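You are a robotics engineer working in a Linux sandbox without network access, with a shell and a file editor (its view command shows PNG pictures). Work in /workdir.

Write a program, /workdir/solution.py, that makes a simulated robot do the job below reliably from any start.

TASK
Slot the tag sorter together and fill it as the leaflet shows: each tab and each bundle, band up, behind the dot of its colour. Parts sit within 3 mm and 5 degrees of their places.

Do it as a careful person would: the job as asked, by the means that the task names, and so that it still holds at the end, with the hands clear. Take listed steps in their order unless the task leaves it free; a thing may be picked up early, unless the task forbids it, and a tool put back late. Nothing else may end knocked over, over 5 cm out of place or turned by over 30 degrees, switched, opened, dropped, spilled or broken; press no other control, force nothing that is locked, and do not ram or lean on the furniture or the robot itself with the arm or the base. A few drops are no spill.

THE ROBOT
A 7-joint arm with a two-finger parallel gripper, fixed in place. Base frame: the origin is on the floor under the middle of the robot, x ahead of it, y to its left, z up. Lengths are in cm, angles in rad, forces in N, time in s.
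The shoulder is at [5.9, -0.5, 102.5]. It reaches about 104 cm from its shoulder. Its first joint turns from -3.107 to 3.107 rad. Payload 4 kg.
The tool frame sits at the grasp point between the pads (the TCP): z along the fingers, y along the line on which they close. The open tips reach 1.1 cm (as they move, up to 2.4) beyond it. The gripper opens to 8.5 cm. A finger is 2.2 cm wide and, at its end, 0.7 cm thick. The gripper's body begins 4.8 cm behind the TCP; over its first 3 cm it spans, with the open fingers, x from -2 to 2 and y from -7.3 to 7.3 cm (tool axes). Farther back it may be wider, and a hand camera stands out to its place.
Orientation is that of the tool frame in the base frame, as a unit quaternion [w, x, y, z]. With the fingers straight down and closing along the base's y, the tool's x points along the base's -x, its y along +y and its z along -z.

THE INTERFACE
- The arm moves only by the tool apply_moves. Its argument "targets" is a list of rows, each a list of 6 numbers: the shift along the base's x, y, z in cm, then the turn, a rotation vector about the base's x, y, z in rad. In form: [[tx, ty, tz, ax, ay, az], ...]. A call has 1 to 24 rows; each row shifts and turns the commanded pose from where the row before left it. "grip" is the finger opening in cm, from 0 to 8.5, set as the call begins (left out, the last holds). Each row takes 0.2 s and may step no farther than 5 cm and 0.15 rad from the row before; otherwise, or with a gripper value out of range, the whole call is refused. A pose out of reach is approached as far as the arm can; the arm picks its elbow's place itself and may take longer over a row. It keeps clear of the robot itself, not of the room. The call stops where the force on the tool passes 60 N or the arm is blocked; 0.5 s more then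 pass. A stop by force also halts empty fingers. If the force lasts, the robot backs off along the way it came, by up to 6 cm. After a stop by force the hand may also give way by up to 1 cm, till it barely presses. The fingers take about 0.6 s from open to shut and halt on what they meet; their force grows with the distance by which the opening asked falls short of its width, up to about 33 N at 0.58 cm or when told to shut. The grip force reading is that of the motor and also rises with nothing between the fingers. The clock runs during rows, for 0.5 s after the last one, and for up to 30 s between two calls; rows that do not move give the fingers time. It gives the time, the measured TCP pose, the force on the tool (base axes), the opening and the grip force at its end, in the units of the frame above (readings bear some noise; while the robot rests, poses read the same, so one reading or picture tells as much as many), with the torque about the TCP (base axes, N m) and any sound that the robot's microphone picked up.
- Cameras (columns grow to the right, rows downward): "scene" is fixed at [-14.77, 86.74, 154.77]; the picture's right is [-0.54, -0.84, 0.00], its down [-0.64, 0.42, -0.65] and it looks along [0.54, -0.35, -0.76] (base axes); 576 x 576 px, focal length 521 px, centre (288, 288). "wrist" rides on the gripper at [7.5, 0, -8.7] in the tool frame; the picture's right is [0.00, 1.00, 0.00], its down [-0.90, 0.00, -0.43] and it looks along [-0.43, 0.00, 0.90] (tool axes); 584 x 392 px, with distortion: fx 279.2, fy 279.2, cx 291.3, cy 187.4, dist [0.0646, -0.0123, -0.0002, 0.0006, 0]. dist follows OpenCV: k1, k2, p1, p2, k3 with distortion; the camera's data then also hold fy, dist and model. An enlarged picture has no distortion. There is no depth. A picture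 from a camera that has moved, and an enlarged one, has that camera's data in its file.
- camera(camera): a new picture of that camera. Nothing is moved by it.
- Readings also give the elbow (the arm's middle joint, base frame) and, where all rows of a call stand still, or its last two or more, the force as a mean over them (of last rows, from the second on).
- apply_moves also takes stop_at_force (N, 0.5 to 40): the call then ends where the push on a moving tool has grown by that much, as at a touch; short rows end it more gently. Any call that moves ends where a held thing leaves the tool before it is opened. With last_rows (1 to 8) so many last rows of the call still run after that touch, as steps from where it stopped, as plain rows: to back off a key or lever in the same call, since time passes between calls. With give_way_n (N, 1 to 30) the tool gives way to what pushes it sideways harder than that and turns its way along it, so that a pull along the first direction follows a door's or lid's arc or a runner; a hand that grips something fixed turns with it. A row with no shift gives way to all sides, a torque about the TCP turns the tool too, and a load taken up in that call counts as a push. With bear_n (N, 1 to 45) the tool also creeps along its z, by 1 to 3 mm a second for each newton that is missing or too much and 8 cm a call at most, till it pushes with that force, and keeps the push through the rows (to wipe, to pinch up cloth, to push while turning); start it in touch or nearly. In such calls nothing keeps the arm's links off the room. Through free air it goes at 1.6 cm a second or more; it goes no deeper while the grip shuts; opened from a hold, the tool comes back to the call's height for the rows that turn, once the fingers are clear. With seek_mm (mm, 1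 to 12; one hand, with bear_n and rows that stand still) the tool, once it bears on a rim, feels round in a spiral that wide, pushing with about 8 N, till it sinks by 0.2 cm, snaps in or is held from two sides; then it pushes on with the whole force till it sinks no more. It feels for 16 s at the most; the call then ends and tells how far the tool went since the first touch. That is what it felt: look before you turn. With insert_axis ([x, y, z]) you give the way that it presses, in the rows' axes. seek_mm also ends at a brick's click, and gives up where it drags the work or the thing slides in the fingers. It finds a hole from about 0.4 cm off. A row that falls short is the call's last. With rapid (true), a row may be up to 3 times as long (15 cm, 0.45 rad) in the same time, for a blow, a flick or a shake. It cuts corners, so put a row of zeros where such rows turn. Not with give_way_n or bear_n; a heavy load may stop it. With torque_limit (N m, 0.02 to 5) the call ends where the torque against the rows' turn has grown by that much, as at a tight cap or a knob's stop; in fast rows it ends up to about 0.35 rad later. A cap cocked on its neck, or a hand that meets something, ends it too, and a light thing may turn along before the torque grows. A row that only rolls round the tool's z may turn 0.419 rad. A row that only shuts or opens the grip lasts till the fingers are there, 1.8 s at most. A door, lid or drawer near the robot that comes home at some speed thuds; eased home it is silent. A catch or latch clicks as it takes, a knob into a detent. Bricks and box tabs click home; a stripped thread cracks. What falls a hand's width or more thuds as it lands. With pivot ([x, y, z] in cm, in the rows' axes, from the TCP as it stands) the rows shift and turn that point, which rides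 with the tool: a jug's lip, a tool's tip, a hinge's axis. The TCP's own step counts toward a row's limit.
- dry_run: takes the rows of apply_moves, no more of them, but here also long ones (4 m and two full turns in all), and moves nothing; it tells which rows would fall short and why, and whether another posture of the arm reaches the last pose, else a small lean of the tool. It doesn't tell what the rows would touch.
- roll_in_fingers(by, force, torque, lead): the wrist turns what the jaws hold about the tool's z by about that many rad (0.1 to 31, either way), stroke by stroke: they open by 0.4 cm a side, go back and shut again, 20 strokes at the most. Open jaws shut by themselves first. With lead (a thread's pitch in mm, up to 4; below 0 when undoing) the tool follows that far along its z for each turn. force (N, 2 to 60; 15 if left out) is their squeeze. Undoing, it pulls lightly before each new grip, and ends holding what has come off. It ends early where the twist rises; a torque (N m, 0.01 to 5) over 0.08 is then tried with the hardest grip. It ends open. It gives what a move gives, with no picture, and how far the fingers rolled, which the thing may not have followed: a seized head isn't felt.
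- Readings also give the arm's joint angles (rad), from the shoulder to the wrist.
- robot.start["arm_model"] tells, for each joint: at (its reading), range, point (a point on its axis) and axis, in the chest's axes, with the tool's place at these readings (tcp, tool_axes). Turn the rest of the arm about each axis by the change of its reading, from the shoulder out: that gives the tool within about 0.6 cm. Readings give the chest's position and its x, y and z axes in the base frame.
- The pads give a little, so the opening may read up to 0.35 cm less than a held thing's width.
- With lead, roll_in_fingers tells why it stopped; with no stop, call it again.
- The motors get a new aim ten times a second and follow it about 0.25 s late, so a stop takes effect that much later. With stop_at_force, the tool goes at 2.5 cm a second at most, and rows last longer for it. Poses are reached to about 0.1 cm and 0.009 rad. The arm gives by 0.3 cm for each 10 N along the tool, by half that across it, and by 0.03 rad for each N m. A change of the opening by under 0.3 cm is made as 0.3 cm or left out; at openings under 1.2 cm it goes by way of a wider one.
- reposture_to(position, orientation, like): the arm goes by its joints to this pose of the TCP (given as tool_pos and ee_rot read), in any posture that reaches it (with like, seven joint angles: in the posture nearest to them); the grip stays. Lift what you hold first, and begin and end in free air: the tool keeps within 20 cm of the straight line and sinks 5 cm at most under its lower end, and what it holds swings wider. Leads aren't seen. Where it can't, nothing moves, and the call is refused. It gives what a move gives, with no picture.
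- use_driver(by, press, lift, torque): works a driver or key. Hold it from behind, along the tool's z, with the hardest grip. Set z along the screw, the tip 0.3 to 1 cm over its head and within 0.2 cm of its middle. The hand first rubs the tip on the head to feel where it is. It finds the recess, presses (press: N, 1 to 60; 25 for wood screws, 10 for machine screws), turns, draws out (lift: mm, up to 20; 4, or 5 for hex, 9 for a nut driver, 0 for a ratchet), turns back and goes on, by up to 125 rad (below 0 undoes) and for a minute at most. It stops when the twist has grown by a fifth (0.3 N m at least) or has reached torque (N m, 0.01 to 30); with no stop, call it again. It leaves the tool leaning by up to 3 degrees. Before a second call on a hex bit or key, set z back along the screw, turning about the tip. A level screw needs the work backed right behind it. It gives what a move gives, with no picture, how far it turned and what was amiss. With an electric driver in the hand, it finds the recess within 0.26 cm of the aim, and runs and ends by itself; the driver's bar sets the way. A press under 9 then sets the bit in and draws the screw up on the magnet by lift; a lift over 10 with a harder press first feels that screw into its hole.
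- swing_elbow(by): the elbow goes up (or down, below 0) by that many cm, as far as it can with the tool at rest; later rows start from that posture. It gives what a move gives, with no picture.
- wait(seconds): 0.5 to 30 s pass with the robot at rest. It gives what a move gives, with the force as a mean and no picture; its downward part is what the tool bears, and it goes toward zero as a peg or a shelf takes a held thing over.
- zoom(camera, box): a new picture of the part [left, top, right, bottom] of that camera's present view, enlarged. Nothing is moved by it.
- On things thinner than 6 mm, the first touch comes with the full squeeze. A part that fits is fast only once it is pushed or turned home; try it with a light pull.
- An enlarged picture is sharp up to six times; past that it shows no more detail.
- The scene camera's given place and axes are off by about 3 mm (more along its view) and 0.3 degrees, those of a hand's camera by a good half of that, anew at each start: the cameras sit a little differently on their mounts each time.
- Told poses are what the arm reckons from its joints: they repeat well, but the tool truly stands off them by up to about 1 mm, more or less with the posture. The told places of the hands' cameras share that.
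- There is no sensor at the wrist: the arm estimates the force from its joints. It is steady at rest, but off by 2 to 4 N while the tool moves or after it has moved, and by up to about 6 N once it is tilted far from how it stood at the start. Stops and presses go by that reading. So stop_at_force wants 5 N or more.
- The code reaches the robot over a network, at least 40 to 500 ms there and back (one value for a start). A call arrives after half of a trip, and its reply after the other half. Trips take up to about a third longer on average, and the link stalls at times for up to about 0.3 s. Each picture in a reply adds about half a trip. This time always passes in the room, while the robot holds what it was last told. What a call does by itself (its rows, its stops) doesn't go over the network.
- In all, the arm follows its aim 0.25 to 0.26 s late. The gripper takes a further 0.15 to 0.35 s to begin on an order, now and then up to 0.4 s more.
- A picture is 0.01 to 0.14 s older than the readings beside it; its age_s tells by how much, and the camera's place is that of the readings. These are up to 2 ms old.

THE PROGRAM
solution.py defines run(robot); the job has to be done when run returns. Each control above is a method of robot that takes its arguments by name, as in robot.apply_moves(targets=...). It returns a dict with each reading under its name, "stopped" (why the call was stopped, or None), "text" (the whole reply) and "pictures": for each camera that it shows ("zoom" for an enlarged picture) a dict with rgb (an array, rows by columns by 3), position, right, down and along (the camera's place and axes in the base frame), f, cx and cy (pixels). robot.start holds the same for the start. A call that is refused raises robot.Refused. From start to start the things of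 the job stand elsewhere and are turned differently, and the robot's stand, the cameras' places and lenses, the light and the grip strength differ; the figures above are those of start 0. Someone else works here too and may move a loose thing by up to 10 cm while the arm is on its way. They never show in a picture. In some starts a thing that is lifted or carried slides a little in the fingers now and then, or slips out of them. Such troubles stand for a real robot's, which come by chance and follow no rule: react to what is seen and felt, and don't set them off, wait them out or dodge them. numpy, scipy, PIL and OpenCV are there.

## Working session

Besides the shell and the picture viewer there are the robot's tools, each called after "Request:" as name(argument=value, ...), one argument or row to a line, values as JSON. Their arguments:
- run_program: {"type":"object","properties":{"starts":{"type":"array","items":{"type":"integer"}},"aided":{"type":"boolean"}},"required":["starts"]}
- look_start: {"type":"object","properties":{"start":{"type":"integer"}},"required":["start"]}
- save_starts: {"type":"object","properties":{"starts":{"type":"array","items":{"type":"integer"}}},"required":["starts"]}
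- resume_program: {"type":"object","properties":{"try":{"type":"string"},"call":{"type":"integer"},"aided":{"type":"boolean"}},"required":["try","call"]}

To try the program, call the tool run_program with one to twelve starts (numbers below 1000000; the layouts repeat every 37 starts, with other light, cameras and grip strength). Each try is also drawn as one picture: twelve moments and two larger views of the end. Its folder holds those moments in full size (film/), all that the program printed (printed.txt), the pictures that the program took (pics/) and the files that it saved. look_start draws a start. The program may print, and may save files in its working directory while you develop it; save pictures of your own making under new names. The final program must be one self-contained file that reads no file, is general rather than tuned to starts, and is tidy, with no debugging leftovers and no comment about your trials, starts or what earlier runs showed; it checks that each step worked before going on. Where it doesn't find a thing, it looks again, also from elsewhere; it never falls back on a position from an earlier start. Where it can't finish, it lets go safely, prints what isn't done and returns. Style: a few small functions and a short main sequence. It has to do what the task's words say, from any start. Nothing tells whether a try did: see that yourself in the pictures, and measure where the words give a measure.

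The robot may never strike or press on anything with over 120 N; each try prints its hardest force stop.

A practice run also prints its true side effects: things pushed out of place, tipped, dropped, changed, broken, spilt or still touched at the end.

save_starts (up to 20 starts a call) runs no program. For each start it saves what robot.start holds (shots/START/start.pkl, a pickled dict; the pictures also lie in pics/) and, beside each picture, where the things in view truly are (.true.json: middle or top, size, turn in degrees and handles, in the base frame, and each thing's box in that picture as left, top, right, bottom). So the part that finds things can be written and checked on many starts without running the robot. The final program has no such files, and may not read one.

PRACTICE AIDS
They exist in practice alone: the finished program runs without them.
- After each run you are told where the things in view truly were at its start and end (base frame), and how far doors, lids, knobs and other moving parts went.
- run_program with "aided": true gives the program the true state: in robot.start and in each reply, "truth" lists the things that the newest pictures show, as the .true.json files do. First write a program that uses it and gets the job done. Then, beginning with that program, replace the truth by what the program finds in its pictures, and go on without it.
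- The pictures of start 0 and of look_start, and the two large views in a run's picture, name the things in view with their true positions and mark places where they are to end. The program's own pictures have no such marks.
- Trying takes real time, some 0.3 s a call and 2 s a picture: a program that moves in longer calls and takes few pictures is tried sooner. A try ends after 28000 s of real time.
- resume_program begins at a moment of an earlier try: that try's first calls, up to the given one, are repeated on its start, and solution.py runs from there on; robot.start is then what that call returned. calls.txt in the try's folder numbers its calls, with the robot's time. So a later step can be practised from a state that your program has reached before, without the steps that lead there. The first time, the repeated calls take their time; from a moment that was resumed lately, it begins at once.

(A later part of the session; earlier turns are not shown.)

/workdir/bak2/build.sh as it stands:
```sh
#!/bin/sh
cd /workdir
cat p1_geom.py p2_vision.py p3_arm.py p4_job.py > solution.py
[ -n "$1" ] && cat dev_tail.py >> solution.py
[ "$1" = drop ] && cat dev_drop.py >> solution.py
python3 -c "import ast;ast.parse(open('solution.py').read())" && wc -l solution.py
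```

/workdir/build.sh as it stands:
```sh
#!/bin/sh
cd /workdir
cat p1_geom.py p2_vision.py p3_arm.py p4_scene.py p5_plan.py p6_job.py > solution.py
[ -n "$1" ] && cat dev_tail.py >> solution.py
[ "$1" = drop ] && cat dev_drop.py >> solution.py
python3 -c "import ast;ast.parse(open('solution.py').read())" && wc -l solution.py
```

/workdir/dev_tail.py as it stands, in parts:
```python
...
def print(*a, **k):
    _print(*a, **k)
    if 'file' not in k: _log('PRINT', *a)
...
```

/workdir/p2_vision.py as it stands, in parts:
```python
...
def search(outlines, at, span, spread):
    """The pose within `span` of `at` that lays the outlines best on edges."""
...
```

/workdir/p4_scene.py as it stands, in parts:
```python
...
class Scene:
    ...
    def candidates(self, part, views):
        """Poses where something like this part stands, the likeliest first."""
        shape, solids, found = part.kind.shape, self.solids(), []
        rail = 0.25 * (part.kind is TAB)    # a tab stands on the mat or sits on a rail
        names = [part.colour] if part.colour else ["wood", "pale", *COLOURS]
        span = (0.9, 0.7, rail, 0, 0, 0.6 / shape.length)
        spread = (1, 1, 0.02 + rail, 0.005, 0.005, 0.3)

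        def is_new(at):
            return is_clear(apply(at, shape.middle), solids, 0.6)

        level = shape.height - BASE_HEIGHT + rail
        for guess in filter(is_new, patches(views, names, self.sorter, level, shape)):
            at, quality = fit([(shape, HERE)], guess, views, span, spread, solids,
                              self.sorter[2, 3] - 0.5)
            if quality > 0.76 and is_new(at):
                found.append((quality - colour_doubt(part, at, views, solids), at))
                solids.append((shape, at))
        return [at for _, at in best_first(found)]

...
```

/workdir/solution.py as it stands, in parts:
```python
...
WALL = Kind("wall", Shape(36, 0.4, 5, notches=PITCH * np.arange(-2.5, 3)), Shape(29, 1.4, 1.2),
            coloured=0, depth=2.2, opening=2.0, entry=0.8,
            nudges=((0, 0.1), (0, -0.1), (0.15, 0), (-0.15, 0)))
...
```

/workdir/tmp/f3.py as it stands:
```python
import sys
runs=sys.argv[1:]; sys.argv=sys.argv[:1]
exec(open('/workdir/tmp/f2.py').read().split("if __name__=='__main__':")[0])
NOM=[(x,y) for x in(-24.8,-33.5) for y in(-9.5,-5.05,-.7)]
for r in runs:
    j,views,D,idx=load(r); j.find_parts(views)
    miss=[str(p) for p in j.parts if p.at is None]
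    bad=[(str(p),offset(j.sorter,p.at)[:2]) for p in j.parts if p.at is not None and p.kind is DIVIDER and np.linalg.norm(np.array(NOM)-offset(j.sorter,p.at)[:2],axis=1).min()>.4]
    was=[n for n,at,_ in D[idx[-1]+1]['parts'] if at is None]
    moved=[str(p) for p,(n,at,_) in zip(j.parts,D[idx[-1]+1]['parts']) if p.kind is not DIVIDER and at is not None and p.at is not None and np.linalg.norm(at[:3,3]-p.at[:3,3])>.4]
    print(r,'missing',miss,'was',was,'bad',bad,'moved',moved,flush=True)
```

```bash
cd /workdir && python3 - <<'E'
import re,glob,numpy as np,collections
np.set_printoptions(precision=2,suppress=True,linewidth=170)
R=collections.defaultdict(list); P=collections.defaultdict(list)
for f in sorted(glob.glob('runs/035_*/log.txt')+glob.glob('runs/029_*/log.txt')):
    L=open(f).read().split('\n'); k=[i for i,l in enumerate(L) if 'INSPECT_ALL' in l][-1]
    fits=[l for l in L[k:] if 'fit inspect_all' in l]
    if len(fits)!=18: print(f,len(fits)); continue
    for n,l in zip(['wall']*2+['div']*6+['tab']*5+['bundle']*5,fits):
        R[n].append([float(x) for x in re.search(r'\[(.*)\]',l).group(1).split()])
for n,v in R.items():
    v=np.array(v); d=np.linalg.norm(v[:,:2],axis=1)
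    print(n,len(v),'mean',v.mean(0)[:2],'sd',v.std(0)[:2],'worst',np.sort(d)[-5:],'yaw max',np.abs(v[:,5]).max())
E
grep -n "INSTALL yellow bundle" -A14 runs/035_start74/log.txt | cut -c1-130
```

```text
runs/029_start60/log.txt 0
runs/029_start66/log.txt 0
runs/029_start69/log.txt 0
runs/029_start70/log.txt 0
runs/029_start71/log.txt 0
runs/029_start72/log.txt 0
runs/035_start73/log.txt 0
runs/035_start74/log.txt 0
runs/035_start75/log.txt 0
runs/035_start76/log.txt 0
runs/035_start77/log.txt 0
runs/035_start78/log.txt 0
runs/035_start79/log.txt 0
runs/035_start80/log.txt 0
runs/035_start81/log.txt 0
runs/035_start82/log.txt 0
runs/035_start83/log.txt 0
runs/035_start84/log.txt 0
200: 829.9  INSTALL yellow bundle
201- 838.5    fit measure pic 107 [-0.02 -0.09 -0.03 -0.41 -0.04  0.02] q 0.91
202- 838.5    fit measure pic 107 [-0.    0.05  0.1  -0.71 -0.01  0.09] q 0.86
203- 847.0    took w 1.99 pitch 0 roll 0.1
204- 854.9      fit see_hold pic 108 [-0.02 -0.02  0.63  0.01 -0.06  0.03] q 0.95
205- 854.9      fit track pic 108 [ 0.01  0.03 -0.   -0.   -0.    0.07] q 0.94
206- 858.0     trim [-0.01 -0.   -0.06 -0.17 -0.39  0.35]
207- 866.8      rows ['push_home', 'feel'] stopped in row 13: the force on the tool  left [0.06 0.01 0.81] F [-0.6, 0.5, 0.7] w 1.
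208- 866.8    push True [-0.06  0.01  0.01 -0.08  0.17 -0.24]
209- 871.9      fit track pic 109 [ 0.01 -0.01 -0.   -0.    0.    0.01] q 0.88
210- 871.9      fit confirm pic 109 [-0.09  0.06  0.   -0.05  0.02 -0.26] q 0.95
211- 871.9  INSPECT_ALL
212- 890.6    fit track pic 115 [-0.04 -0.   -0.   -0.   -0.    0.12] q 0.96
213- 890.6    fit confirm pic 115 [ 0.01 -0.04  0.    0.   -0.09 -0.03] q 0.97
214- 890.6    fit confirm pic 115 [ 0.02  0.01 -0.01 -0.07 -0.06  0.02] q 0.95
```

```bash
cd /workdir && python3 - <<'E'
import re,glob,numpy as np,collections
np.set_printoptions(precision=2,suppress=True,linewidth=170)
R=collections.defaultdict(list)
for f in sorted(glob.glob('runs/035_*/log.txt')+glob.glob('runs/029_*/log.txt')+glob.glob('runs/027_*/log.txt')):
    L=open(f).read().split('\n'); k=[i for i,l in enumerate(L) if 'INSPECT_ALL' in l][-1]
    fits=[l for l in L[k:] if 'fit confirm' in l]
    if len(fits)!=18: print(f,len(fits)); continue
    for n,l in zip(['wall']*2+['div']*6+['tab']*5+['bundle']*5,fits):
        R[n].append([float(x) for x in re.search(r'\[(.*)\]',l).group(1).split()])
    if '74' in f: print(*[l[20:] for l in fits[-5:]],sep='\n')
for n,v in R.items():
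    v=np.array(v); d=np.linalg.norm(v[:,:2],axis=1)
    print(n,len(v),'mean',v.mean(0)[:2],'sd',v.std(0)[:2],'worst',np.sort(d)[-5:],'yaw max',np.abs(v[:,5]).max())
E
```

```text
m pic 115 [-0.11 -0.09  0.02 -0.36  0.14  0.06] q 0.98
m pic 115 [-0.13  0.09  0.    0.16 -0.1  -0.34] q 0.96
m pic 115 [-0.03 -0.09  0.01 -0.42  0.09 -0.27] q 0.97
m pic 115 [ 0.02  0.    0.   -0.83 -0.01  0.03] q 0.96
m pic 115 [ 0.02 -0.05  0.01 -0.45  0.17 -0.45] q 0.99
wall 60 mean [ 0.01 -0.01] sd [0.02 0.04] worst [0.07 0.07 0.08 0.08 0.1 ] yaw max 0.1
div 180 mean [0.04 0.  ] sd [0.03 0.03] worst [0.08 0.09 0.09 0.09 0.09] yaw max 0.62
tab 150 mean [ 0.02 -0.02] sd [0.06 0.03] worst [0.15 0.16 0.17 0.17 0.19] yaw max 1.0
bundle 150 mean [-0.01  0.01] sd [0.06 0.07] worst [0.17 0.17 0.18 0.19 0.2 ] yaw max 0.91
```

```bash
cd /workdir && python3 - <<'E'
s=open('p4_scene.py').read()
old="            if quality > 0.76 and is_new(at):"
assert old in s
open('p4_scene.py','w').write(s.replace(old,"            if quality > (0.68 if part.kind is WALL else 0.76) and is_new(at):"))
E
echo 035_start80 035_start77 027_start46 029_start60 | OMP_NUM_THREADS=1 xargs -P 2 -n 2 python3 tmp/f3.py
./build.sh; awk 'length>100' solution.py | wc -l; grep -n -i "open(\|pickle\|truth\|debug\|start [0-9]\|TODO" solution.py; python3 -m pyflakes solution.py 2>&1 | head -3; tail -16 solution.py
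```

```text
027_start46 missing [] was ['divider', 'divider'] bad [] moved []
035_start80 missing [] was ['wall'] bad [] moved []
035_start77 missing [] was ['divider', 'divider'] bad [] moved []
029_start60 missing [] was [] bad [] moved []
1646 solution.py
0
python3.13: No module named pyflakes
    return all(part.seated for part in scene.parts)


def run(robot):
    scene = Scene(robot)
    for _ in range(ROUNDS):
        try:
            if build(scene):
                print("The sorter is built and filled.")
                return
        except (Trouble, robot.Refused) as trouble:
            print(f"Stopped: {trouble}")
        finally:
            withdraw(scene)
    missing = [str(part) for part in scene.parts if not part.seated]
    print(f"Not in place: {', '.join(missing)}" if missing else "The job is not done.")
```

Request:
run_program(
  starts=[85,86,87,88,89,90,91,92,93,94,95,96],
)

```text
start 85: the program ran to its end; ended at 907 s after 593 calls; force stops 0; side effects: none; picture: runs/036_start85/film.png
truly, at the start (base frame, cm): long wall middle [43.5, 55.5, 77.1], turned -45.0 degrees; long wall middle [46.3, 58.3, 77.1], turned -45.0 degrees; divider middle [13.6, 60.7, 77.4], turned -45.0 degrees; divider middle [7.4, 66.8, 77.4], turned -45.0 degrees; divider middle [16.7, 63.8, 77.4], turned -45.0 degrees; divider middle [10.5, 69.9, 77.4], turned -45.0 degrees; divider middle [19.8, 66.9, 77.4], turned -45.0 degrees; divider middle [13.6, 73.0, 77.4], turned -45.0 degrees; blue size tab middle [35.7, 38.5, 76.6], turned -45.0 degrees; blue tag bundle middle [59.0, 23.2, 79.1], turned -45.0 degrees; yellow size tab middle [21.9, 52.3, 76.6], turned -45.0 degrees; yellow tag bundle middle [62.9, 27.2, 79.1], turned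 -45.0 degrees; red size tab middle [40.3, 33.9, 76.6], turned -45.0 degrees; red tag bundle middle [55.0, 19.2, 79.1], turned -45.0 degrees; green size tab middle [28.3, 48.7, 76.2], turned -165.0 degrees; green tag bundle middle [52.9, 29.3, 79.1], turned -45.0 degrees
truly, at the end (base frame, cm): long wall middle [36.6, 48.6, 78.1], turned -45.0 degrees; long wall middle [39.3, 51.3, 78.1], turned -45.0 degrees; divider middle [26.3, 61.6, 79.2], turned -135.0 degrees; divider middle [35.6, 52.3, 79.2], turned -135.0 degrees; divider middle [30.9, 57.0, 79.2], turned -135.0 degrees; divider middle [44.9, 43.0, 79.2], turned -135.0 degrees; divider middle [40.3, 47.6, 79.2], turned -135.0 degrees; divider middle [49.6, 38.3, 79.2], turned -135.0 degrees; blue size tab middle [27.2, 57.9, 80.8], turned -45.0 degrees; blue tag bundle middle [28.7, 59.3, 80.9], turned -46.0 degrees; yellow size tab middle [31.9, 53.3, 80.8], turned -45.0 degrees; yellow tag bundle middle [33.3, 54.7, 80.9], turned -45.0 degrees; red size tab middle [36.6, 48.6, 80.8], turned -45.0 degrees; red tag bundle middle [37.9, 49.9, 80.9], turned -45.0 degrees; green size tab middle [41.3, 43.9, 80.8], turned -45.0 degrees; green tag bundle middle [42.6, 45.3, 80.9], turned -45.0 degrees
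The sorter is built and filled.

start 86: the program ran to its end; ended at 733 s after 522 calls; force stops 0; side effects: none; picture: runs/036_start86/film.png
truly, at the start (base frame, cm): long wall middle [32.9, 52.0, 77.1], turned -45.0 degrees; long wall middle [35.7, 54.8, 77.1], turned -45.0 degrees; divider middle [3.0, 57.1, 77.4], turned -45.0 degrees; divider middle [-3.2, 63.3, 77.4], turned -45.0 degrees; divider middle [6.1, 60.2, 77.4], turned -45.0 degrees; divider middle [-0.1, 66.4, 77.4], turned -45.0 degrees; divider middle [9.2, 63.4, 77.4], turned -45.0 degrees; divider middle [3.0, 69.5, 77.4], turned -45.0 degrees; blue size tab middle [25.1, 35.0, 76.6], turned -45.0 degrees; blue tag bundle middle [48.4, 19.7, 79.1], turned -45.0 degrees; yellow size tab middle [11.3, 48.8, 76.6], turned -45.0 degrees; yellow tag bundle middle [52.3, 23.6, 79.1], turned -45.0 degrees; red size tab middle [29.7, 30.4, 76.6], turned -45.0 degrees; red tag bundle middle [44.4, 15.7, 79.1], turned -45.0 degrees; green size tab middle [15.9, 44.2, 76.6], turned -45.0 degrees; green tag bundle middle [42.3, 25.7, 79.1], turned -45.0 degrees
truly, at the end (base frame, cm): long wall middle [25.9, 45.1, 78.1], turned -45.0 degrees; long wall middle [28.6, 47.8, 78.1], turned -45.0 degrees; divider middle [15.5, 58.1, 79.2], turned -135.0 degrees; divider middle [29.6, 44.1, 79.2], turned -135.0 degrees; divider middle [20.2, 53.4, 79.2], turned -135.0 degrees; divider middle [34.2, 39.4, 79.2], turned -135.0 degrees; divider middle [24.9, 48.7, 79.2], turned -135.0 degrees; divider middle [38.9, 34.8, 79.2], turned -135.0 degrees; blue size tab middle [16.5, 54.5, 80.8], turned -45.0 degrees; blue tag bundle middle [17.8, 55.6, 80.9], turned -45.0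 degrees; yellow size tab middle [21.2, 49.7, 80.8], turned -45.0 degrees; yellow tag bundle middle [22.6, 51.0, 80.9], turned -45.0 degrees; red size tab middle [25.9, 45.0, 80.8], turned -45.0 degrees; red tag bundle middle [27.3, 46.5, 80.9], turned -45.0 degrees; green size tab middle [30.5, 40.4, 80.8], turned -45.0 degrees; green tag bundle middle [31.9, 41.8, 80.9], turned -45.0 degrees
The sorter is built and filled.

start 87: the program ran to its end; ended at 896 s after 523 calls; force stops 0; side effects: none; picture: runs/036_start87/film.png
truly, at the start (base frame, cm): long wall middle [39.9, 52.0, 77.1], turned -45.0 degrees; long wall middle [42.8, 54.8, 77.1], turned -45.0 degrees; divider middle [10.0, 57.1, 77.4], turned -45.0 degrees; divider middle [3.9, 63.3, 77.4], turned -45.0 degrees; divider middle [13.1, 60.2, 77.4], turned -45.0 degrees; divider middle [7.0, 66.4, 77.4], turned -45.0 degrees; divider middle [16.3, 63.4, 77.4], turned -45.0 degrees; divider middle [10.1, 69.5, 77.4], turned -45.0 degrees; blue size tab middle [32.2, 35.0, 76.6], turned -45.0 degrees; blue tag bundle middle [55.4, 19.7, 79.1], turned -45.0 degrees; yellow size tab middle [18.4, 48.8, 76.6], turned -45.0 degrees; yellow tag bundle middle [59.4, 23.6, 79.1], turned -45.0 degrees; red size tab middle [36.8, 30.4, 76.6], turned -45.0 degrees; red tag bundle middle [51.5, 15.7, 79.1], turned -45.0 degrees; green size tab middle [23.0, 44.2, 76.6], turned -45.0 degrees; green tag bundle middle [49.4, 25.7, 79.1], turned -45.0 degrees
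truly, at the end (base frame, cm): long wall middle [33.0, 45.0, 78.1], turned -45.0 degrees; long wall middle [35.7, 47.7, 78.1], turned -45.0 degrees; divider middle [22.7, 58.1, 79.2], turned -135.0 degrees; divider middle [32.0, 48.8, 79.2], turned -135.0 degrees; divider middle [27.3, 53.4, 79.2], turned -135.0 degrees; divider middle [41.3, 39.4, 79.2], turned -135.0 degrees; divider middle [36.7, 44.1, 79.2], turned -135.0 degrees; divider middle [46.0, 34.7, 79.2], turned -135.0 degrees; blue size tab middle [23.6, 54.4, 80.8], turned -45.0 degrees; blue tag bundle middle [25.0, 55.7, 80.9], turned -45.0 degrees; yellow size tab middle [28.4, 49.7, 80.8], turned -45.0 degrees; yellow tag bundle middle [29.6, 51.0, 80.9], turned -45.0 degrees; red size tab middle [33.0, 45.0, 80.8], turned -45.0 degrees; red tag bundle middle [34.3, 46.4, 80.9], turned -45.0 degrees; green size tab middle [37.6, 40.4, 80.8], turned -45.0 degrees; green tag bundle middle [39.0, 41.7, 80.9], turned -45.0 degrees
The sorter is built and filled.

start 88: the program ran to its end; ended at 716 s after 526 calls; force stops 0; side effects: none; picture: runs/036_start88/film.png
truly, at the start (base frame, cm): long wall middle [43.5, 48.4, 77.1], turned -45.0 degrees; long wall middle [46.3, 51.3, 77.1], turned -45.0 degrees; divider middle [13.6, 53.6, 77.4], turned -45.0 degrees; divider middle [7.4, 59.8, 77.4], turned -45.0 degrees; divider middle [16.7, 56.7, 77.4], turned -45.0 degrees; divider middle [10.5, 62.9, 77.4], turned -45.0 degrees; divider middle [19.8, 59.8, 77.4], turned -45.0 degrees; divider middle [13.6, 66.0, 77.4], turned -45.0 degrees; blue size tab middle [35.7, 31.5, 76.6], turned -45.0 degrees; blue tag bundle middle [59.0, 16.1, 79.1], turned -45.0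 degrees; yellow size tab middle [21.9, 45.3, 76.6], turned -45.0 degrees; yellow tag bundle middle [62.9, 20.1, 79.1], turned -45.0 degrees; red size tab middle [40.3, 26.9, 76.6], turned -45.0 degrees; red tag bundle middle [55.0, 12.2, 79.1], turned -45.0 degrees; green size tab middle [29.1, 40.7, 76.2], turned -60.0 degrees; green tag bundle middle [52.9, 22.2, 79.1], turned -45.0 degrees
truly, at the end (base frame, cm): long wall middle [36.5, 41.5, 78.1], turned -45.0 degrees; long wall middle [39.2, 44.2, 78.1], turned -45.0 degrees; divider middle [26.2, 54.5, 79.2], turned -135.0 degrees; divider middle [35.5, 45.2, 79.2], turned -135.0 degrees; divider middle [30.9, 49.9, 79.2], turned -135.0 degrees; divider middle [44.9, 35.9, 79.2], turned -135.0 degrees; divider middle [40.2, 40.6, 79.2], turned -135.0 degrees; divider middle [49.5, 31.2, 79.2], turned -135.0 degrees; blue size tab middle [27.1, 50.9, 80.8], turned -45.0 degrees; blue tag bundle middle [28.5, 52.2, 80.9], turned -45.0 degrees; yellow size tab middle [31.8, 46.2, 80.8], turned -45.0 degrees; yellow tag bundle middle [33.2, 47.5, 80.9], turned -45.0 degrees; red size tab middle [36.5, 41.5, 80.8], turned -45.0 degrees; red tag bundle middle [37.8, 42.8, 80.9], turned -45.0 degrees; green size tab middle [41.2, 36.8, 80.8], turned -45.0 degrees; green tag bundle middle [42.5, 38.2, 80.9], turned -45.0 degrees
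The sorter is built and filled.

start 89: the program ran to its end; ended at 835 s after 588 calls; force stops 0; side effects: none; picture: runs/036_start89/film.png
truly, at the start (base frame, cm): long wall middle [47.0, 37.8, 77.1], turned -45.0 degrees; long wall middle [49.9, 40.7, 77.1], turned -45.0 degrees; divider middle [17.1, 43.0, 77.4], turned -45.0 degrees; divider middle [11.0, 49.1, 77.4], turned -45.0 degrees; divider middle [20.2, 46.1, 77.4], turned -45.0 degrees; divider middle [14.1, 52.3, 77.4], turned -45.0 degrees; divider middle [23.3, 49.2, 77.4], turned -45.0 degrees; divider middle [17.2, 55.4, 77.4], turned -45.0 degrees; blue size tab middle [39.2, 20.9, 76.6], turned -45.0 degrees; blue tag bundle middle [62.5, 5.5, 79.1], turned -45.0 degrees; yellow size tab middle [25.5, 34.6, 76.6], turned -45.0 degrees; yellow tag bundle middle [66.5, 9.5, 79.1], turned -45.0 degrees; red size tab middle [43.8, 16.3, 76.6], turned -45.0 degrees; red tag bundle middle [58.5, 1.6, 79.1], turned -45.0 degrees; green size tab middle [30.1, 30.1, 76.6], turned -45.0 degrees; green tag bundle middle [56.4, 11.6, 79.1], turned -45.0 degrees
truly, at the end (base frame, cm): long wall middle [40.1, 30.9, 78.1], turned -45.0 degrees; long wall middle [42.8, 33.6, 78.1], turned -45.0 degrees; divider middle [29.8, 43.9, 79.2], turned -135.0 degrees; divider middle [39.1, 34.6, 79.2], turned -135.0 degrees; divider middle [34.4, 39.3, 79.2], turned -135.0 degrees; divider middle [48.4, 25.3, 79.2], turned -135.0 degrees; divider middle [43.7, 29.9, 79.2], turned -135.0 degrees; divider middle [53.1, 20.6, 79.2], turned -135.0 degrees; blue size tab middle [30.7, 40.2, 80.8], turned -45.0 degrees; blue tag bundle middle [32.1, 41.4, 80.9], turned -45.0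 degrees; yellow size tab middle [35.3, 35.6, 80.8], turned -45.0 degrees; yellow tag bundle middle [36.6, 36.8, 80.9], turned -45.0 degrees; red size tab middle [40.1, 30.9, 80.8], turned -45.0 degrees; red tag bundle middle [41.4, 32.2, 80.9], turned -45.0 degrees; green size tab middle [44.7, 26.2, 80.8], turned -45.0 degrees; green tag bundle middle [46.1, 27.6, 80.9], turned -45.0 degrees
The sorter is built and filled.

start 90: the program ran to its end; ended at 814 s after 523 calls; force stops 0; side effects: none; picture: runs/036_start90/film.png
truly, at the start (base frame, cm): long wall middle [47.0, 52.0, 77.1], turned -45.0 degrees; long wall middle [49.8, 54.8, 77.1], turned -45.0 degrees; divider middle [17.1, 57.1, 77.4], turned -45.0 degrees; divider middle [10.9, 63.3, 77.4], turned -45.0 degrees; divider middle [20.2, 60.2, 77.4], turned -45.0 degrees; divider middle [14.1, 66.4, 77.4], turned -45.0 degrees; divider middle [23.3, 63.4, 77.4], turned -45.0 degrees; divider middle [17.2, 69.5, 77.4], turned -45.0 degrees; blue size tab middle [39.2, 35.0, 76.6], turned -45.0 degrees; blue tag bundle middle [62.5, 19.7, 79.1], turned -45.0 degrees; yellow size tab middle [25.4, 48.8, 76.6], turned -45.0 degrees; yellow tag bundle middle [66.5, 23.6, 79.1], turned -45.0 degrees; red size tab middle [43.8, 30.4, 76.6], turned -45.0 degrees; red tag bundle middle [58.5, 15.7, 79.1], turned -45.0 degrees; green size tab middle [30.3, 46.6, 76.2], turned 86.0 degrees; green tag bundle middle [56.4, 25.7, 79.1], turned -45.0 degrees
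truly, at the end (base frame, cm): long wall middle [40.1, 45.1, 78.1], turned -45.0 degrees; long wall middle [42.8, 47.7, 78.1], turned -45.0 degrees; divider middle [29.8, 58.1, 79.2], turned -135.0 degrees; divider middle [39.1, 48.8, 79.2], turned -135.0 degrees; divider middle [34.4, 53.4, 79.2], turned -135.0 degrees; divider middle [48.4, 39.4, 79.2], turned -135.0 degrees; divider middle [43.8, 44.1, 79.2], turned -135.0 degrees; divider middle [53.1, 34.7, 79.2], turned -135.0 degrees; blue size tab middle [30.8, 54.3, 80.8], turned -45.0 degrees; blue tag bundle middle [32.1, 55.8, 80.9], turned -45.0 degrees; yellow size tab middle [35.5, 49.7, 80.8], turned -45.0 degrees; yellow tag bundle middle [36.7, 51.2, 80.9], turned -45.0 degrees; red size tab middle [40.0, 45.1, 80.8], turned -45.0 degrees; red tag bundle middle [41.4, 46.4, 80.9], turned -45.0 degrees; green size tab middle [44.8, 40.4, 80.8], turned 135.0 degrees; green tag bundle middle [46.1, 41.7, 80.9], turned -45.0 degrees
The sorter is built and filled.

start 91: the program ran to its end; ended at 743 s after 531 calls; force stops 0; side effects: none; picture: runs/036_start91/film.png
truly, at the start (base frame, cm): long wall middle [47.0, 44.9, 77.1], turned -45.0 degrees; long wall middle [49.8, 47.7, 77.1], turned -45.0 degrees; divider middle [17.1, 50.1, 77.4], turned -45.0 degrees; divider middle [10.9, 56.2, 77.4], turned -45.0 degrees; divider middle [20.2, 53.2, 77.4], turned -45.0 degrees; divider middle [14.1, 59.3, 77.4], turned -45.0 degrees; divider middle [23.3, 56.3, 77.4], turned -45.0 degrees; divider middle [17.2, 62.4, 77.4], turned -45.0 degrees; blue size tab middle [38.8, 30.9, 76.2], turned 20.0 degrees; blue tag bundle middle [62.5, 12.6, 79.1], turned -45.0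 degrees; yellow size tab middle [25.4, 41.7, 76.6], turned -45.0 degrees; yellow tag bundle middle [66.5, 16.6, 79.1], turned -45.0 degrees; red size tab middle [43.8, 23.3, 76.6], turned -45.0 degrees; red tag bundle middle [58.5, 8.6, 79.1], turned -45.0 degrees; green size tab middle [30.0, 37.1, 76.6], turned -45.0 degrees; green tag bundle middle [56.4, 18.7, 79.1], turned -45.0 degrees
truly, at the end (base frame, cm): long wall middle [40.1, 38.0, 78.1], turned -45.0 degrees; long wall middle [42.8, 40.6, 78.1], turned -45.0 degrees; divider middle [29.8, 51.0, 79.2], turned -135.0 degrees; divider middle [39.1, 41.6, 79.2], turned -135.0 degrees; divider middle [34.4, 46.3, 79.2], turned -135.0 degrees; divider middle [48.5, 32.3, 79.2], turned -135.0 degrees; divider middle [43.8, 37.0, 79.2], turned -135.0 degrees; divider middle [53.1, 27.6, 79.2], turned -135.0 degrees; blue size tab middle [30.7, 47.3, 80.8], turned 135.0 degrees; blue tag bundle middle [31.9, 48.5, 80.9], turned -45.0 degrees; yellow size tab middle [35.4, 42.6, 80.8], turned -45.0 degrees; yellow tag bundle middle [36.8, 44.0, 80.9], turned -45.0 degrees; red size tab middle [40.1, 38.0, 80.8], turned -45.0 degrees; red tag bundle middle [41.5, 39.2, 80.9], turned -45.0 degrees; green size tab middle [44.7, 33.3, 80.8], turned -45.0 degrees; green tag bundle middle [46.1, 34.6, 80.9], turned -45.0 degrees
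The sorter is built and filled.

start 92: the program ran to its end; ended at 919 s after 542 calls; force stops 0; side effects: none; picture: runs/036_start92/film.png
truly, at the start (base frame, cm): long wall middle [47.0, 59.1, 77.1], turned -45.0 degrees; long wall middle [49.8, 61.9, 77.1], turned -45.0 degrees; divider middle [17.1, 64.2, 77.4], turned -45.0 degrees; divider middle [10.9, 70.4, 77.4], turned -45.0 degrees; divider middle [20.2, 67.3, 77.4], turned -45.0 degrees; divider middle [14.1, 73.5, 77.4], turned -45.0 degrees; divider middle [23.3, 70.4, 77.4], turned -45.0 degrees; divider middle [17.2, 76.6, 77.4], turned -45.0 degrees; blue size tab middle [37.7, 42.5, 76.2], turned 130.0 degrees; blue tag bundle middle [62.5, 26.7, 79.1], turned -45.0 degrees; yellow size tab middle [25.4, 55.9, 76.6], turned -45.0 degrees; yellow tag bundle middle [66.5, 30.7, 79.1], turned -45.0 degrees; red size tab middle [43.8, 37.5, 76.6], turned -45.0 degrees; red tag bundle middle [58.5, 22.8, 79.1], turned -45.0 degrees; green size tab middle [30.0, 51.3, 76.6], turned -45.0 degrees; green tag bundle middle [56.4, 32.8, 79.1], turned -45.0 degrees
truly, at the end (base frame, cm): long wall middle [40.1, 52.2, 78.1], turned -45.0 degrees; long wall middle [42.8, 54.9, 78.1], turned -45.0 degrees; divider middle [29.8, 65.3, 79.2], turned -135.0 degrees; divider middle [39.1, 55.9, 79.2], turned -135.0 degrees; divider middle [34.5, 60.6, 79.2], turned -135.0 degrees; divider middle [48.5, 46.6, 79.2], turned -135.0 degrees; divider middle [43.8, 51.3, 79.2], turned -135.0 degrees; divider middle [53.1, 41.9, 79.2], turned -135.0 degrees; blue size tab middle [30.8, 61.5, 80.8], turned 135.0 degrees; blue tag bundle middle [32.1, 62.9, 80.9], turned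 -45.0 degrees; yellow size tab middle [35.4, 56.9, 80.8], turned -45.0 degrees; yellow tag bundle middle [36.8, 58.2, 80.9], turned -45.0 degrees; red size tab middle [40.1, 52.3, 80.8], turned -45.0 degrees; red tag bundle middle [41.6, 53.7, 80.9], turned -45.0 degrees; green size tab middle [44.8, 47.6, 80.8], turned -45.0 degrees; green tag bundle middle [46.2, 49.0, 80.9], turned -45.0 degrees
The sorter is built and filled.

start 93: the program ran to its end; ended at 722 s after 526 calls; force stops 0; side effects: none; picture: runs/036_start93/film.png
truly, at the start (base frame, cm): long wall middle [50.6, 41.4, 77.1], turned -45.0 degrees; long wall middle [53.4, 44.2, 77.1], turned -45.0 degrees; divider middle [20.6, 46.5, 77.4], turned -45.0 degrees; divider middle [14.5, 52.7, 77.4], turned -45.0 degrees; divider middle [23.7, 49.6, 77.4], turned -45.0 degrees; divider middle [17.6, 55.8, 77.4], turned -45.0 degrees; divider middle [26.9, 52.8, 77.4], turned -45.0 degrees; divider middle [20.7, 58.9, 77.4], turned -45.0 degrees; blue size tab middle [42.8, 24.4, 76.6], turned -45.0 degrees; blue tag bundle middle [66.0, 9.1, 79.1], turned -45.0 degrees; yellow size tab middle [29.0, 38.2, 76.6], turned -45.0 degrees; yellow tag bundle middle [70.0, 13.0, 79.1], turned -45.0 degrees; red size tab middle [47.4, 19.8, 76.6], turned -45.0 degrees; red tag bundle middle [62.1, 5.1, 79.1], turned -45.0 degrees; green size tab middle [36.4, 32.5, 76.2], turned 137.0 degrees; green tag bundle middle [60.0, 15.1, 79.1], turned -45.0 degrees
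truly, at the end (base frame, cm): long wall middle [43.6, 34.4, 78.1], turned -45.0 degrees; long wall middle [46.3, 37.1, 78.1], turned -45.0 degrees; divider middle [33.3, 47.5, 79.2], turned -135.0 degrees; divider middle [42.6, 38.2, 79.2], turned -135.0 degrees; divider middle [38.0, 42.8, 79.2], turned -135.0 degrees; divider middle [52.0, 28.8, 79.2], turned -135.0 degrees; divider middle [47.3, 33.5, 79.2], turned -135.0 degrees; divider middle [56.7, 24.1, 79.2], turned -135.0 degrees; blue size tab middle [34.3, 43.8, 80.8], turned -45.0 degrees; blue tag bundle middle [35.7, 45.0, 80.9], turned -45.0 degrees; yellow size tab middle [39.0, 39.1, 80.8], turned -45.0 degrees; yellow tag bundle middle [40.4, 40.4, 80.9], turned -45.0 degrees; red size tab middle [43.6, 34.5, 80.8], turned -45.0 degrees; red tag bundle middle [45.0, 35.8, 80.9], turned -45.0 degrees; green size tab middle [48.3, 29.8, 80.8], turned 135.0 degrees; green tag bundle middle [49.7, 31.1, 80.9], turned -45.0 degrees
The sorter is built and filled.

start 94: the program ran to its end; ended at 2264 s after 1344 calls; force stops 0; side effects: none; picture: runs/036_start94/film.png
truly, at the start (base frame, cm): long wall middle [39.9, 59.1, 77.1], turned -45.0 degrees; long wall middle [42.8, 61.9, 77.1], turned -45.0 degrees; divider middle [10.0, 64.2, 77.4], turned -45.0 degrees; divider middle [3.9, 70.4, 77.4], turned -45.0 degrees; divider middle [13.1, 67.3, 77.4], turned -45.0 degrees; divider middle [7.0, 73.5, 77.4], turned -45.0 degrees; divider middle [16.2, 70.4, 77.4], turned -45.0 degrees; divider middle [10.1, 76.6, 77.4], turned -45.0 degrees; blue size tab middle [34.4, 42.2, 76.2], turned -165.0 degrees; blue tag bundle middle [55.4, 26.7, 79.1], turned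 -45.0 degrees; yellow size tab middle [18.2, 58.0, 76.2], turned 167.0 degrees; yellow tag bundle middle [59.4, 30.7, 79.1], turned -45.0 degrees; red size tab middle [36.8, 37.5, 76.6], turned -45.0 degrees; red tag bundle middle [51.5, 22.8, 79.1], turned -45.0 degrees; green size tab middle [23.0, 51.3, 76.6], turned -45.0 degrees; green tag bundle middle [49.3, 32.8, 79.1], turned -45.0 degrees
truly, at the end (base frame, cm): long wall middle [33.0, 52.3, 78.1], turned -45.0 degrees; long wall middle [35.7, 54.9, 78.1], turned -45.0 degrees; divider middle [22.6, 65.2, 79.2], turned -135.0 degrees; divider middle [32.0, 55.9, 79.2], turned -135.0 degrees; divider middle [36.6, 51.3, 79.2], turned -135.0 degrees; divider middle [14.1, 68.8, 76.0], turned -45.0 degrees; divider middle [41.3, 46.6, 79.2], turned -135.0 degrees; blue size tab middle [34.4, 42.3, 76.2], turned -165.0 degrees; blue tag bundle middle [55.4, 26.8, 79.1], turned -45.0 degrees; yellow size tab middle [18.2, 58.0, 76.2], turned 167.0 degrees; yellow tag bundle middle [59.4, 30.7, 79.1], turned -45.0 degrees; red size tab middle [36.8, 37.5, 76.6], turned -45.0 degrees; red tag bundle middle [51.5, 22.8, 79.1], turned -45.0 degrees; green size tab middle [23.0, 51.3, 76.6], turned -45.0 degrees; green tag bundle middle [49.4, 32.9, 79.1], turned -45.0 degrees; purple tag bundle middle [45.4, 28.9, 79.1], turned -45.0 degrees
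wall: it slipped out of the fingers
divider: it slipped out of the fingers
divider: it slipped out of the fingers
Stopped: the divider is not to be found
Stopped: the divider is not to be found
Stopped: the divider is not to be found
Not in place: divider, blue tab, yellow tab, red tab, green tab, purple tab, blue bundle, yellow bundle, red bundle, green bundle, purple bundle

start 95: the program ran to its end; ended at 837 s after 536 calls; force stops 0; side effects: none; picture: runs/036_start95/film.png
truly, at the start (base frame, cm): long wall middle [47.0, 44.9, 77.1], turned -45.0 degrees; long wall middle [49.8, 47.7, 77.1], turned -45.0 degrees; divider middle [17.1, 50.1, 77.4], turned -45.0 degrees; divider middle [10.9, 56.2, 77.4], turned -45.0 degrees; divider middle [20.2, 53.2, 77.4], turned -45.0 degrees; divider middle [14.1, 59.3, 77.4], turned -45.0 degrees; divider middle [23.3, 56.3, 77.4], turned -45.0 degrees; divider middle [17.2, 62.4, 77.4], turned -45.0 degrees; blue size tab middle [39.2, 27.9, 76.6], turned -45.0 degrees; blue tag bundle middle [62.5, 12.6, 79.1], turned -45.0 degrees; yellow size tab middle [25.4, 41.7, 76.6], turned -45.0 degrees; yellow tag bundle middle [66.5, 16.6, 79.1], turned -45.0 degrees; red size tab middle [43.8, 23.3, 76.6], turned -45.0 degrees; red tag bundle middle [58.5, 8.6, 79.1], turned -45.0 degrees; green size tab middle [30.0, 37.1, 76.6], turned -45.0 degrees; green tag bundle middle [56.4, 18.7, 79.1], turned -45.0 degrees
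truly, at the end (base frame, cm): long wall middle [40.1, 37.9, 78.1], turned -45.0 degrees; long wall middle [42.8, 40.6, 78.1], turned -45.0 degrees; divider middle [29.8, 51.0, 79.2], turned -135.0 degrees; divider middle [39.1, 41.7, 79.2], turned -135.0 degrees; divider middle [34.5, 46.3, 79.2], turned -135.0 degrees; divider middle [48.5, 32.3, 79.2], turned -135.0 degrees; divider middle [43.8, 37.0, 79.2], turned -135.0 degrees; divider middle [53.2, 27.6, 79.2], turned -135.0 degrees; blue size tab middle [30.8, 47.3, 80.8], turned -45.0 degrees; blue tag bundle middle [32.2, 48.6, 80.9], turned -45.0 degrees; yellow size tab middle [35.4, 42.6, 80.8], turned -45.0 degrees; yellow tag bundle middle [36.7, 44.0, 80.9], turned -45.0 degrees; red size tab middle [40.1, 37.9, 80.8], turned -45.0 degrees; red tag bundle middle [41.4, 39.3, 80.9], turned -45.0 degrees; green size tab middle [44.8, 33.3, 80.8], turned -45.0 degrees; green tag bundle middle [46.0, 34.6, 80.9], turned -45.0 degrees
The sorter is built and filled.

start 96: the program ran to its end; ended at 934 s after 535 calls; force stops 0; side effects: none; picture: runs/036_start96/film.png
truly, at the start (base frame, cm): long wall middle [43.5, 55.5, 77.1], turned -45.0 degrees; long wall middle [46.3, 58.3, 77.1], turned -45.0 degrees; divider middle [13.6, 60.7, 77.4], turned -45.0 degrees; divider middle [7.4, 66.8, 77.4], turned -45.0 degrees; divider middle [16.7, 63.8, 77.4], turned -45.0 degrees; divider middle [10.5, 69.9, 77.4], turned -45.0 degrees; divider middle [19.8, 66.9, 77.4], turned -45.0 degrees; divider middle [13.6, 73.0, 77.4], turned -45.0 degrees; blue size tab middle [35.7, 38.5, 76.6], turned -45.0 degrees; blue tag bundle middle [59.0, 23.2, 79.1], turned -45.0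 degrees; yellow size tab middle [21.9, 55.2, 76.2], turned -55.0 degrees; yellow tag bundle middle [62.9, 27.2, 79.1], turned -45.0 degrees; red size tab middle [40.3, 33.9, 76.6], turned -45.0 degrees; red tag bundle middle [55.0, 19.2, 79.1], turned -45.0 degrees; green size tab middle [29.5, 47.2, 76.2], turned -148.0 degrees; green tag bundle middle [52.9, 29.3, 79.1], turned -45.0 degrees
truly, at the end (base frame, cm): long wall middle [36.5, 48.7, 78.1], turned -45.0 degrees; long wall middle [39.3, 51.3, 78.1], turned -45.0 degrees; divider middle [26.2, 61.7, 79.2], turned -135.0 degrees; divider middle [35.6, 52.3, 79.2], turned -135.0 degrees; divider middle [30.9, 57.0, 79.2], turned -135.0 degrees; divider middle [44.9, 43.0, 79.2], turned -135.0 degrees; divider middle [40.2, 47.7, 79.2], turned -135.0 degrees; divider middle [49.6, 38.3, 79.2], turned -135.0 degrees; blue size tab middle [27.2, 58.0, 80.8], turned -45.0 degrees; blue tag bundle middle [28.5, 59.2, 80.9], turned -45.0 degrees; yellow size tab middle [31.8, 53.3, 80.8], turned -45.0 degrees; yellow tag bundle middle [33.2, 54.5, 80.9], turned -45.0 degrees; red size tab middle [36.5, 48.7, 80.8], turned -45.0 degrees; red tag bundle middle [37.9, 49.9, 80.9], turned -46.0 degrees; green size tab middle [41.3, 43.9, 80.8], turned -45.0 degrees; green tag bundle middle [42.6, 45.4, 80.9], turned -45.0 degrees
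The sorter is built and filled.
```

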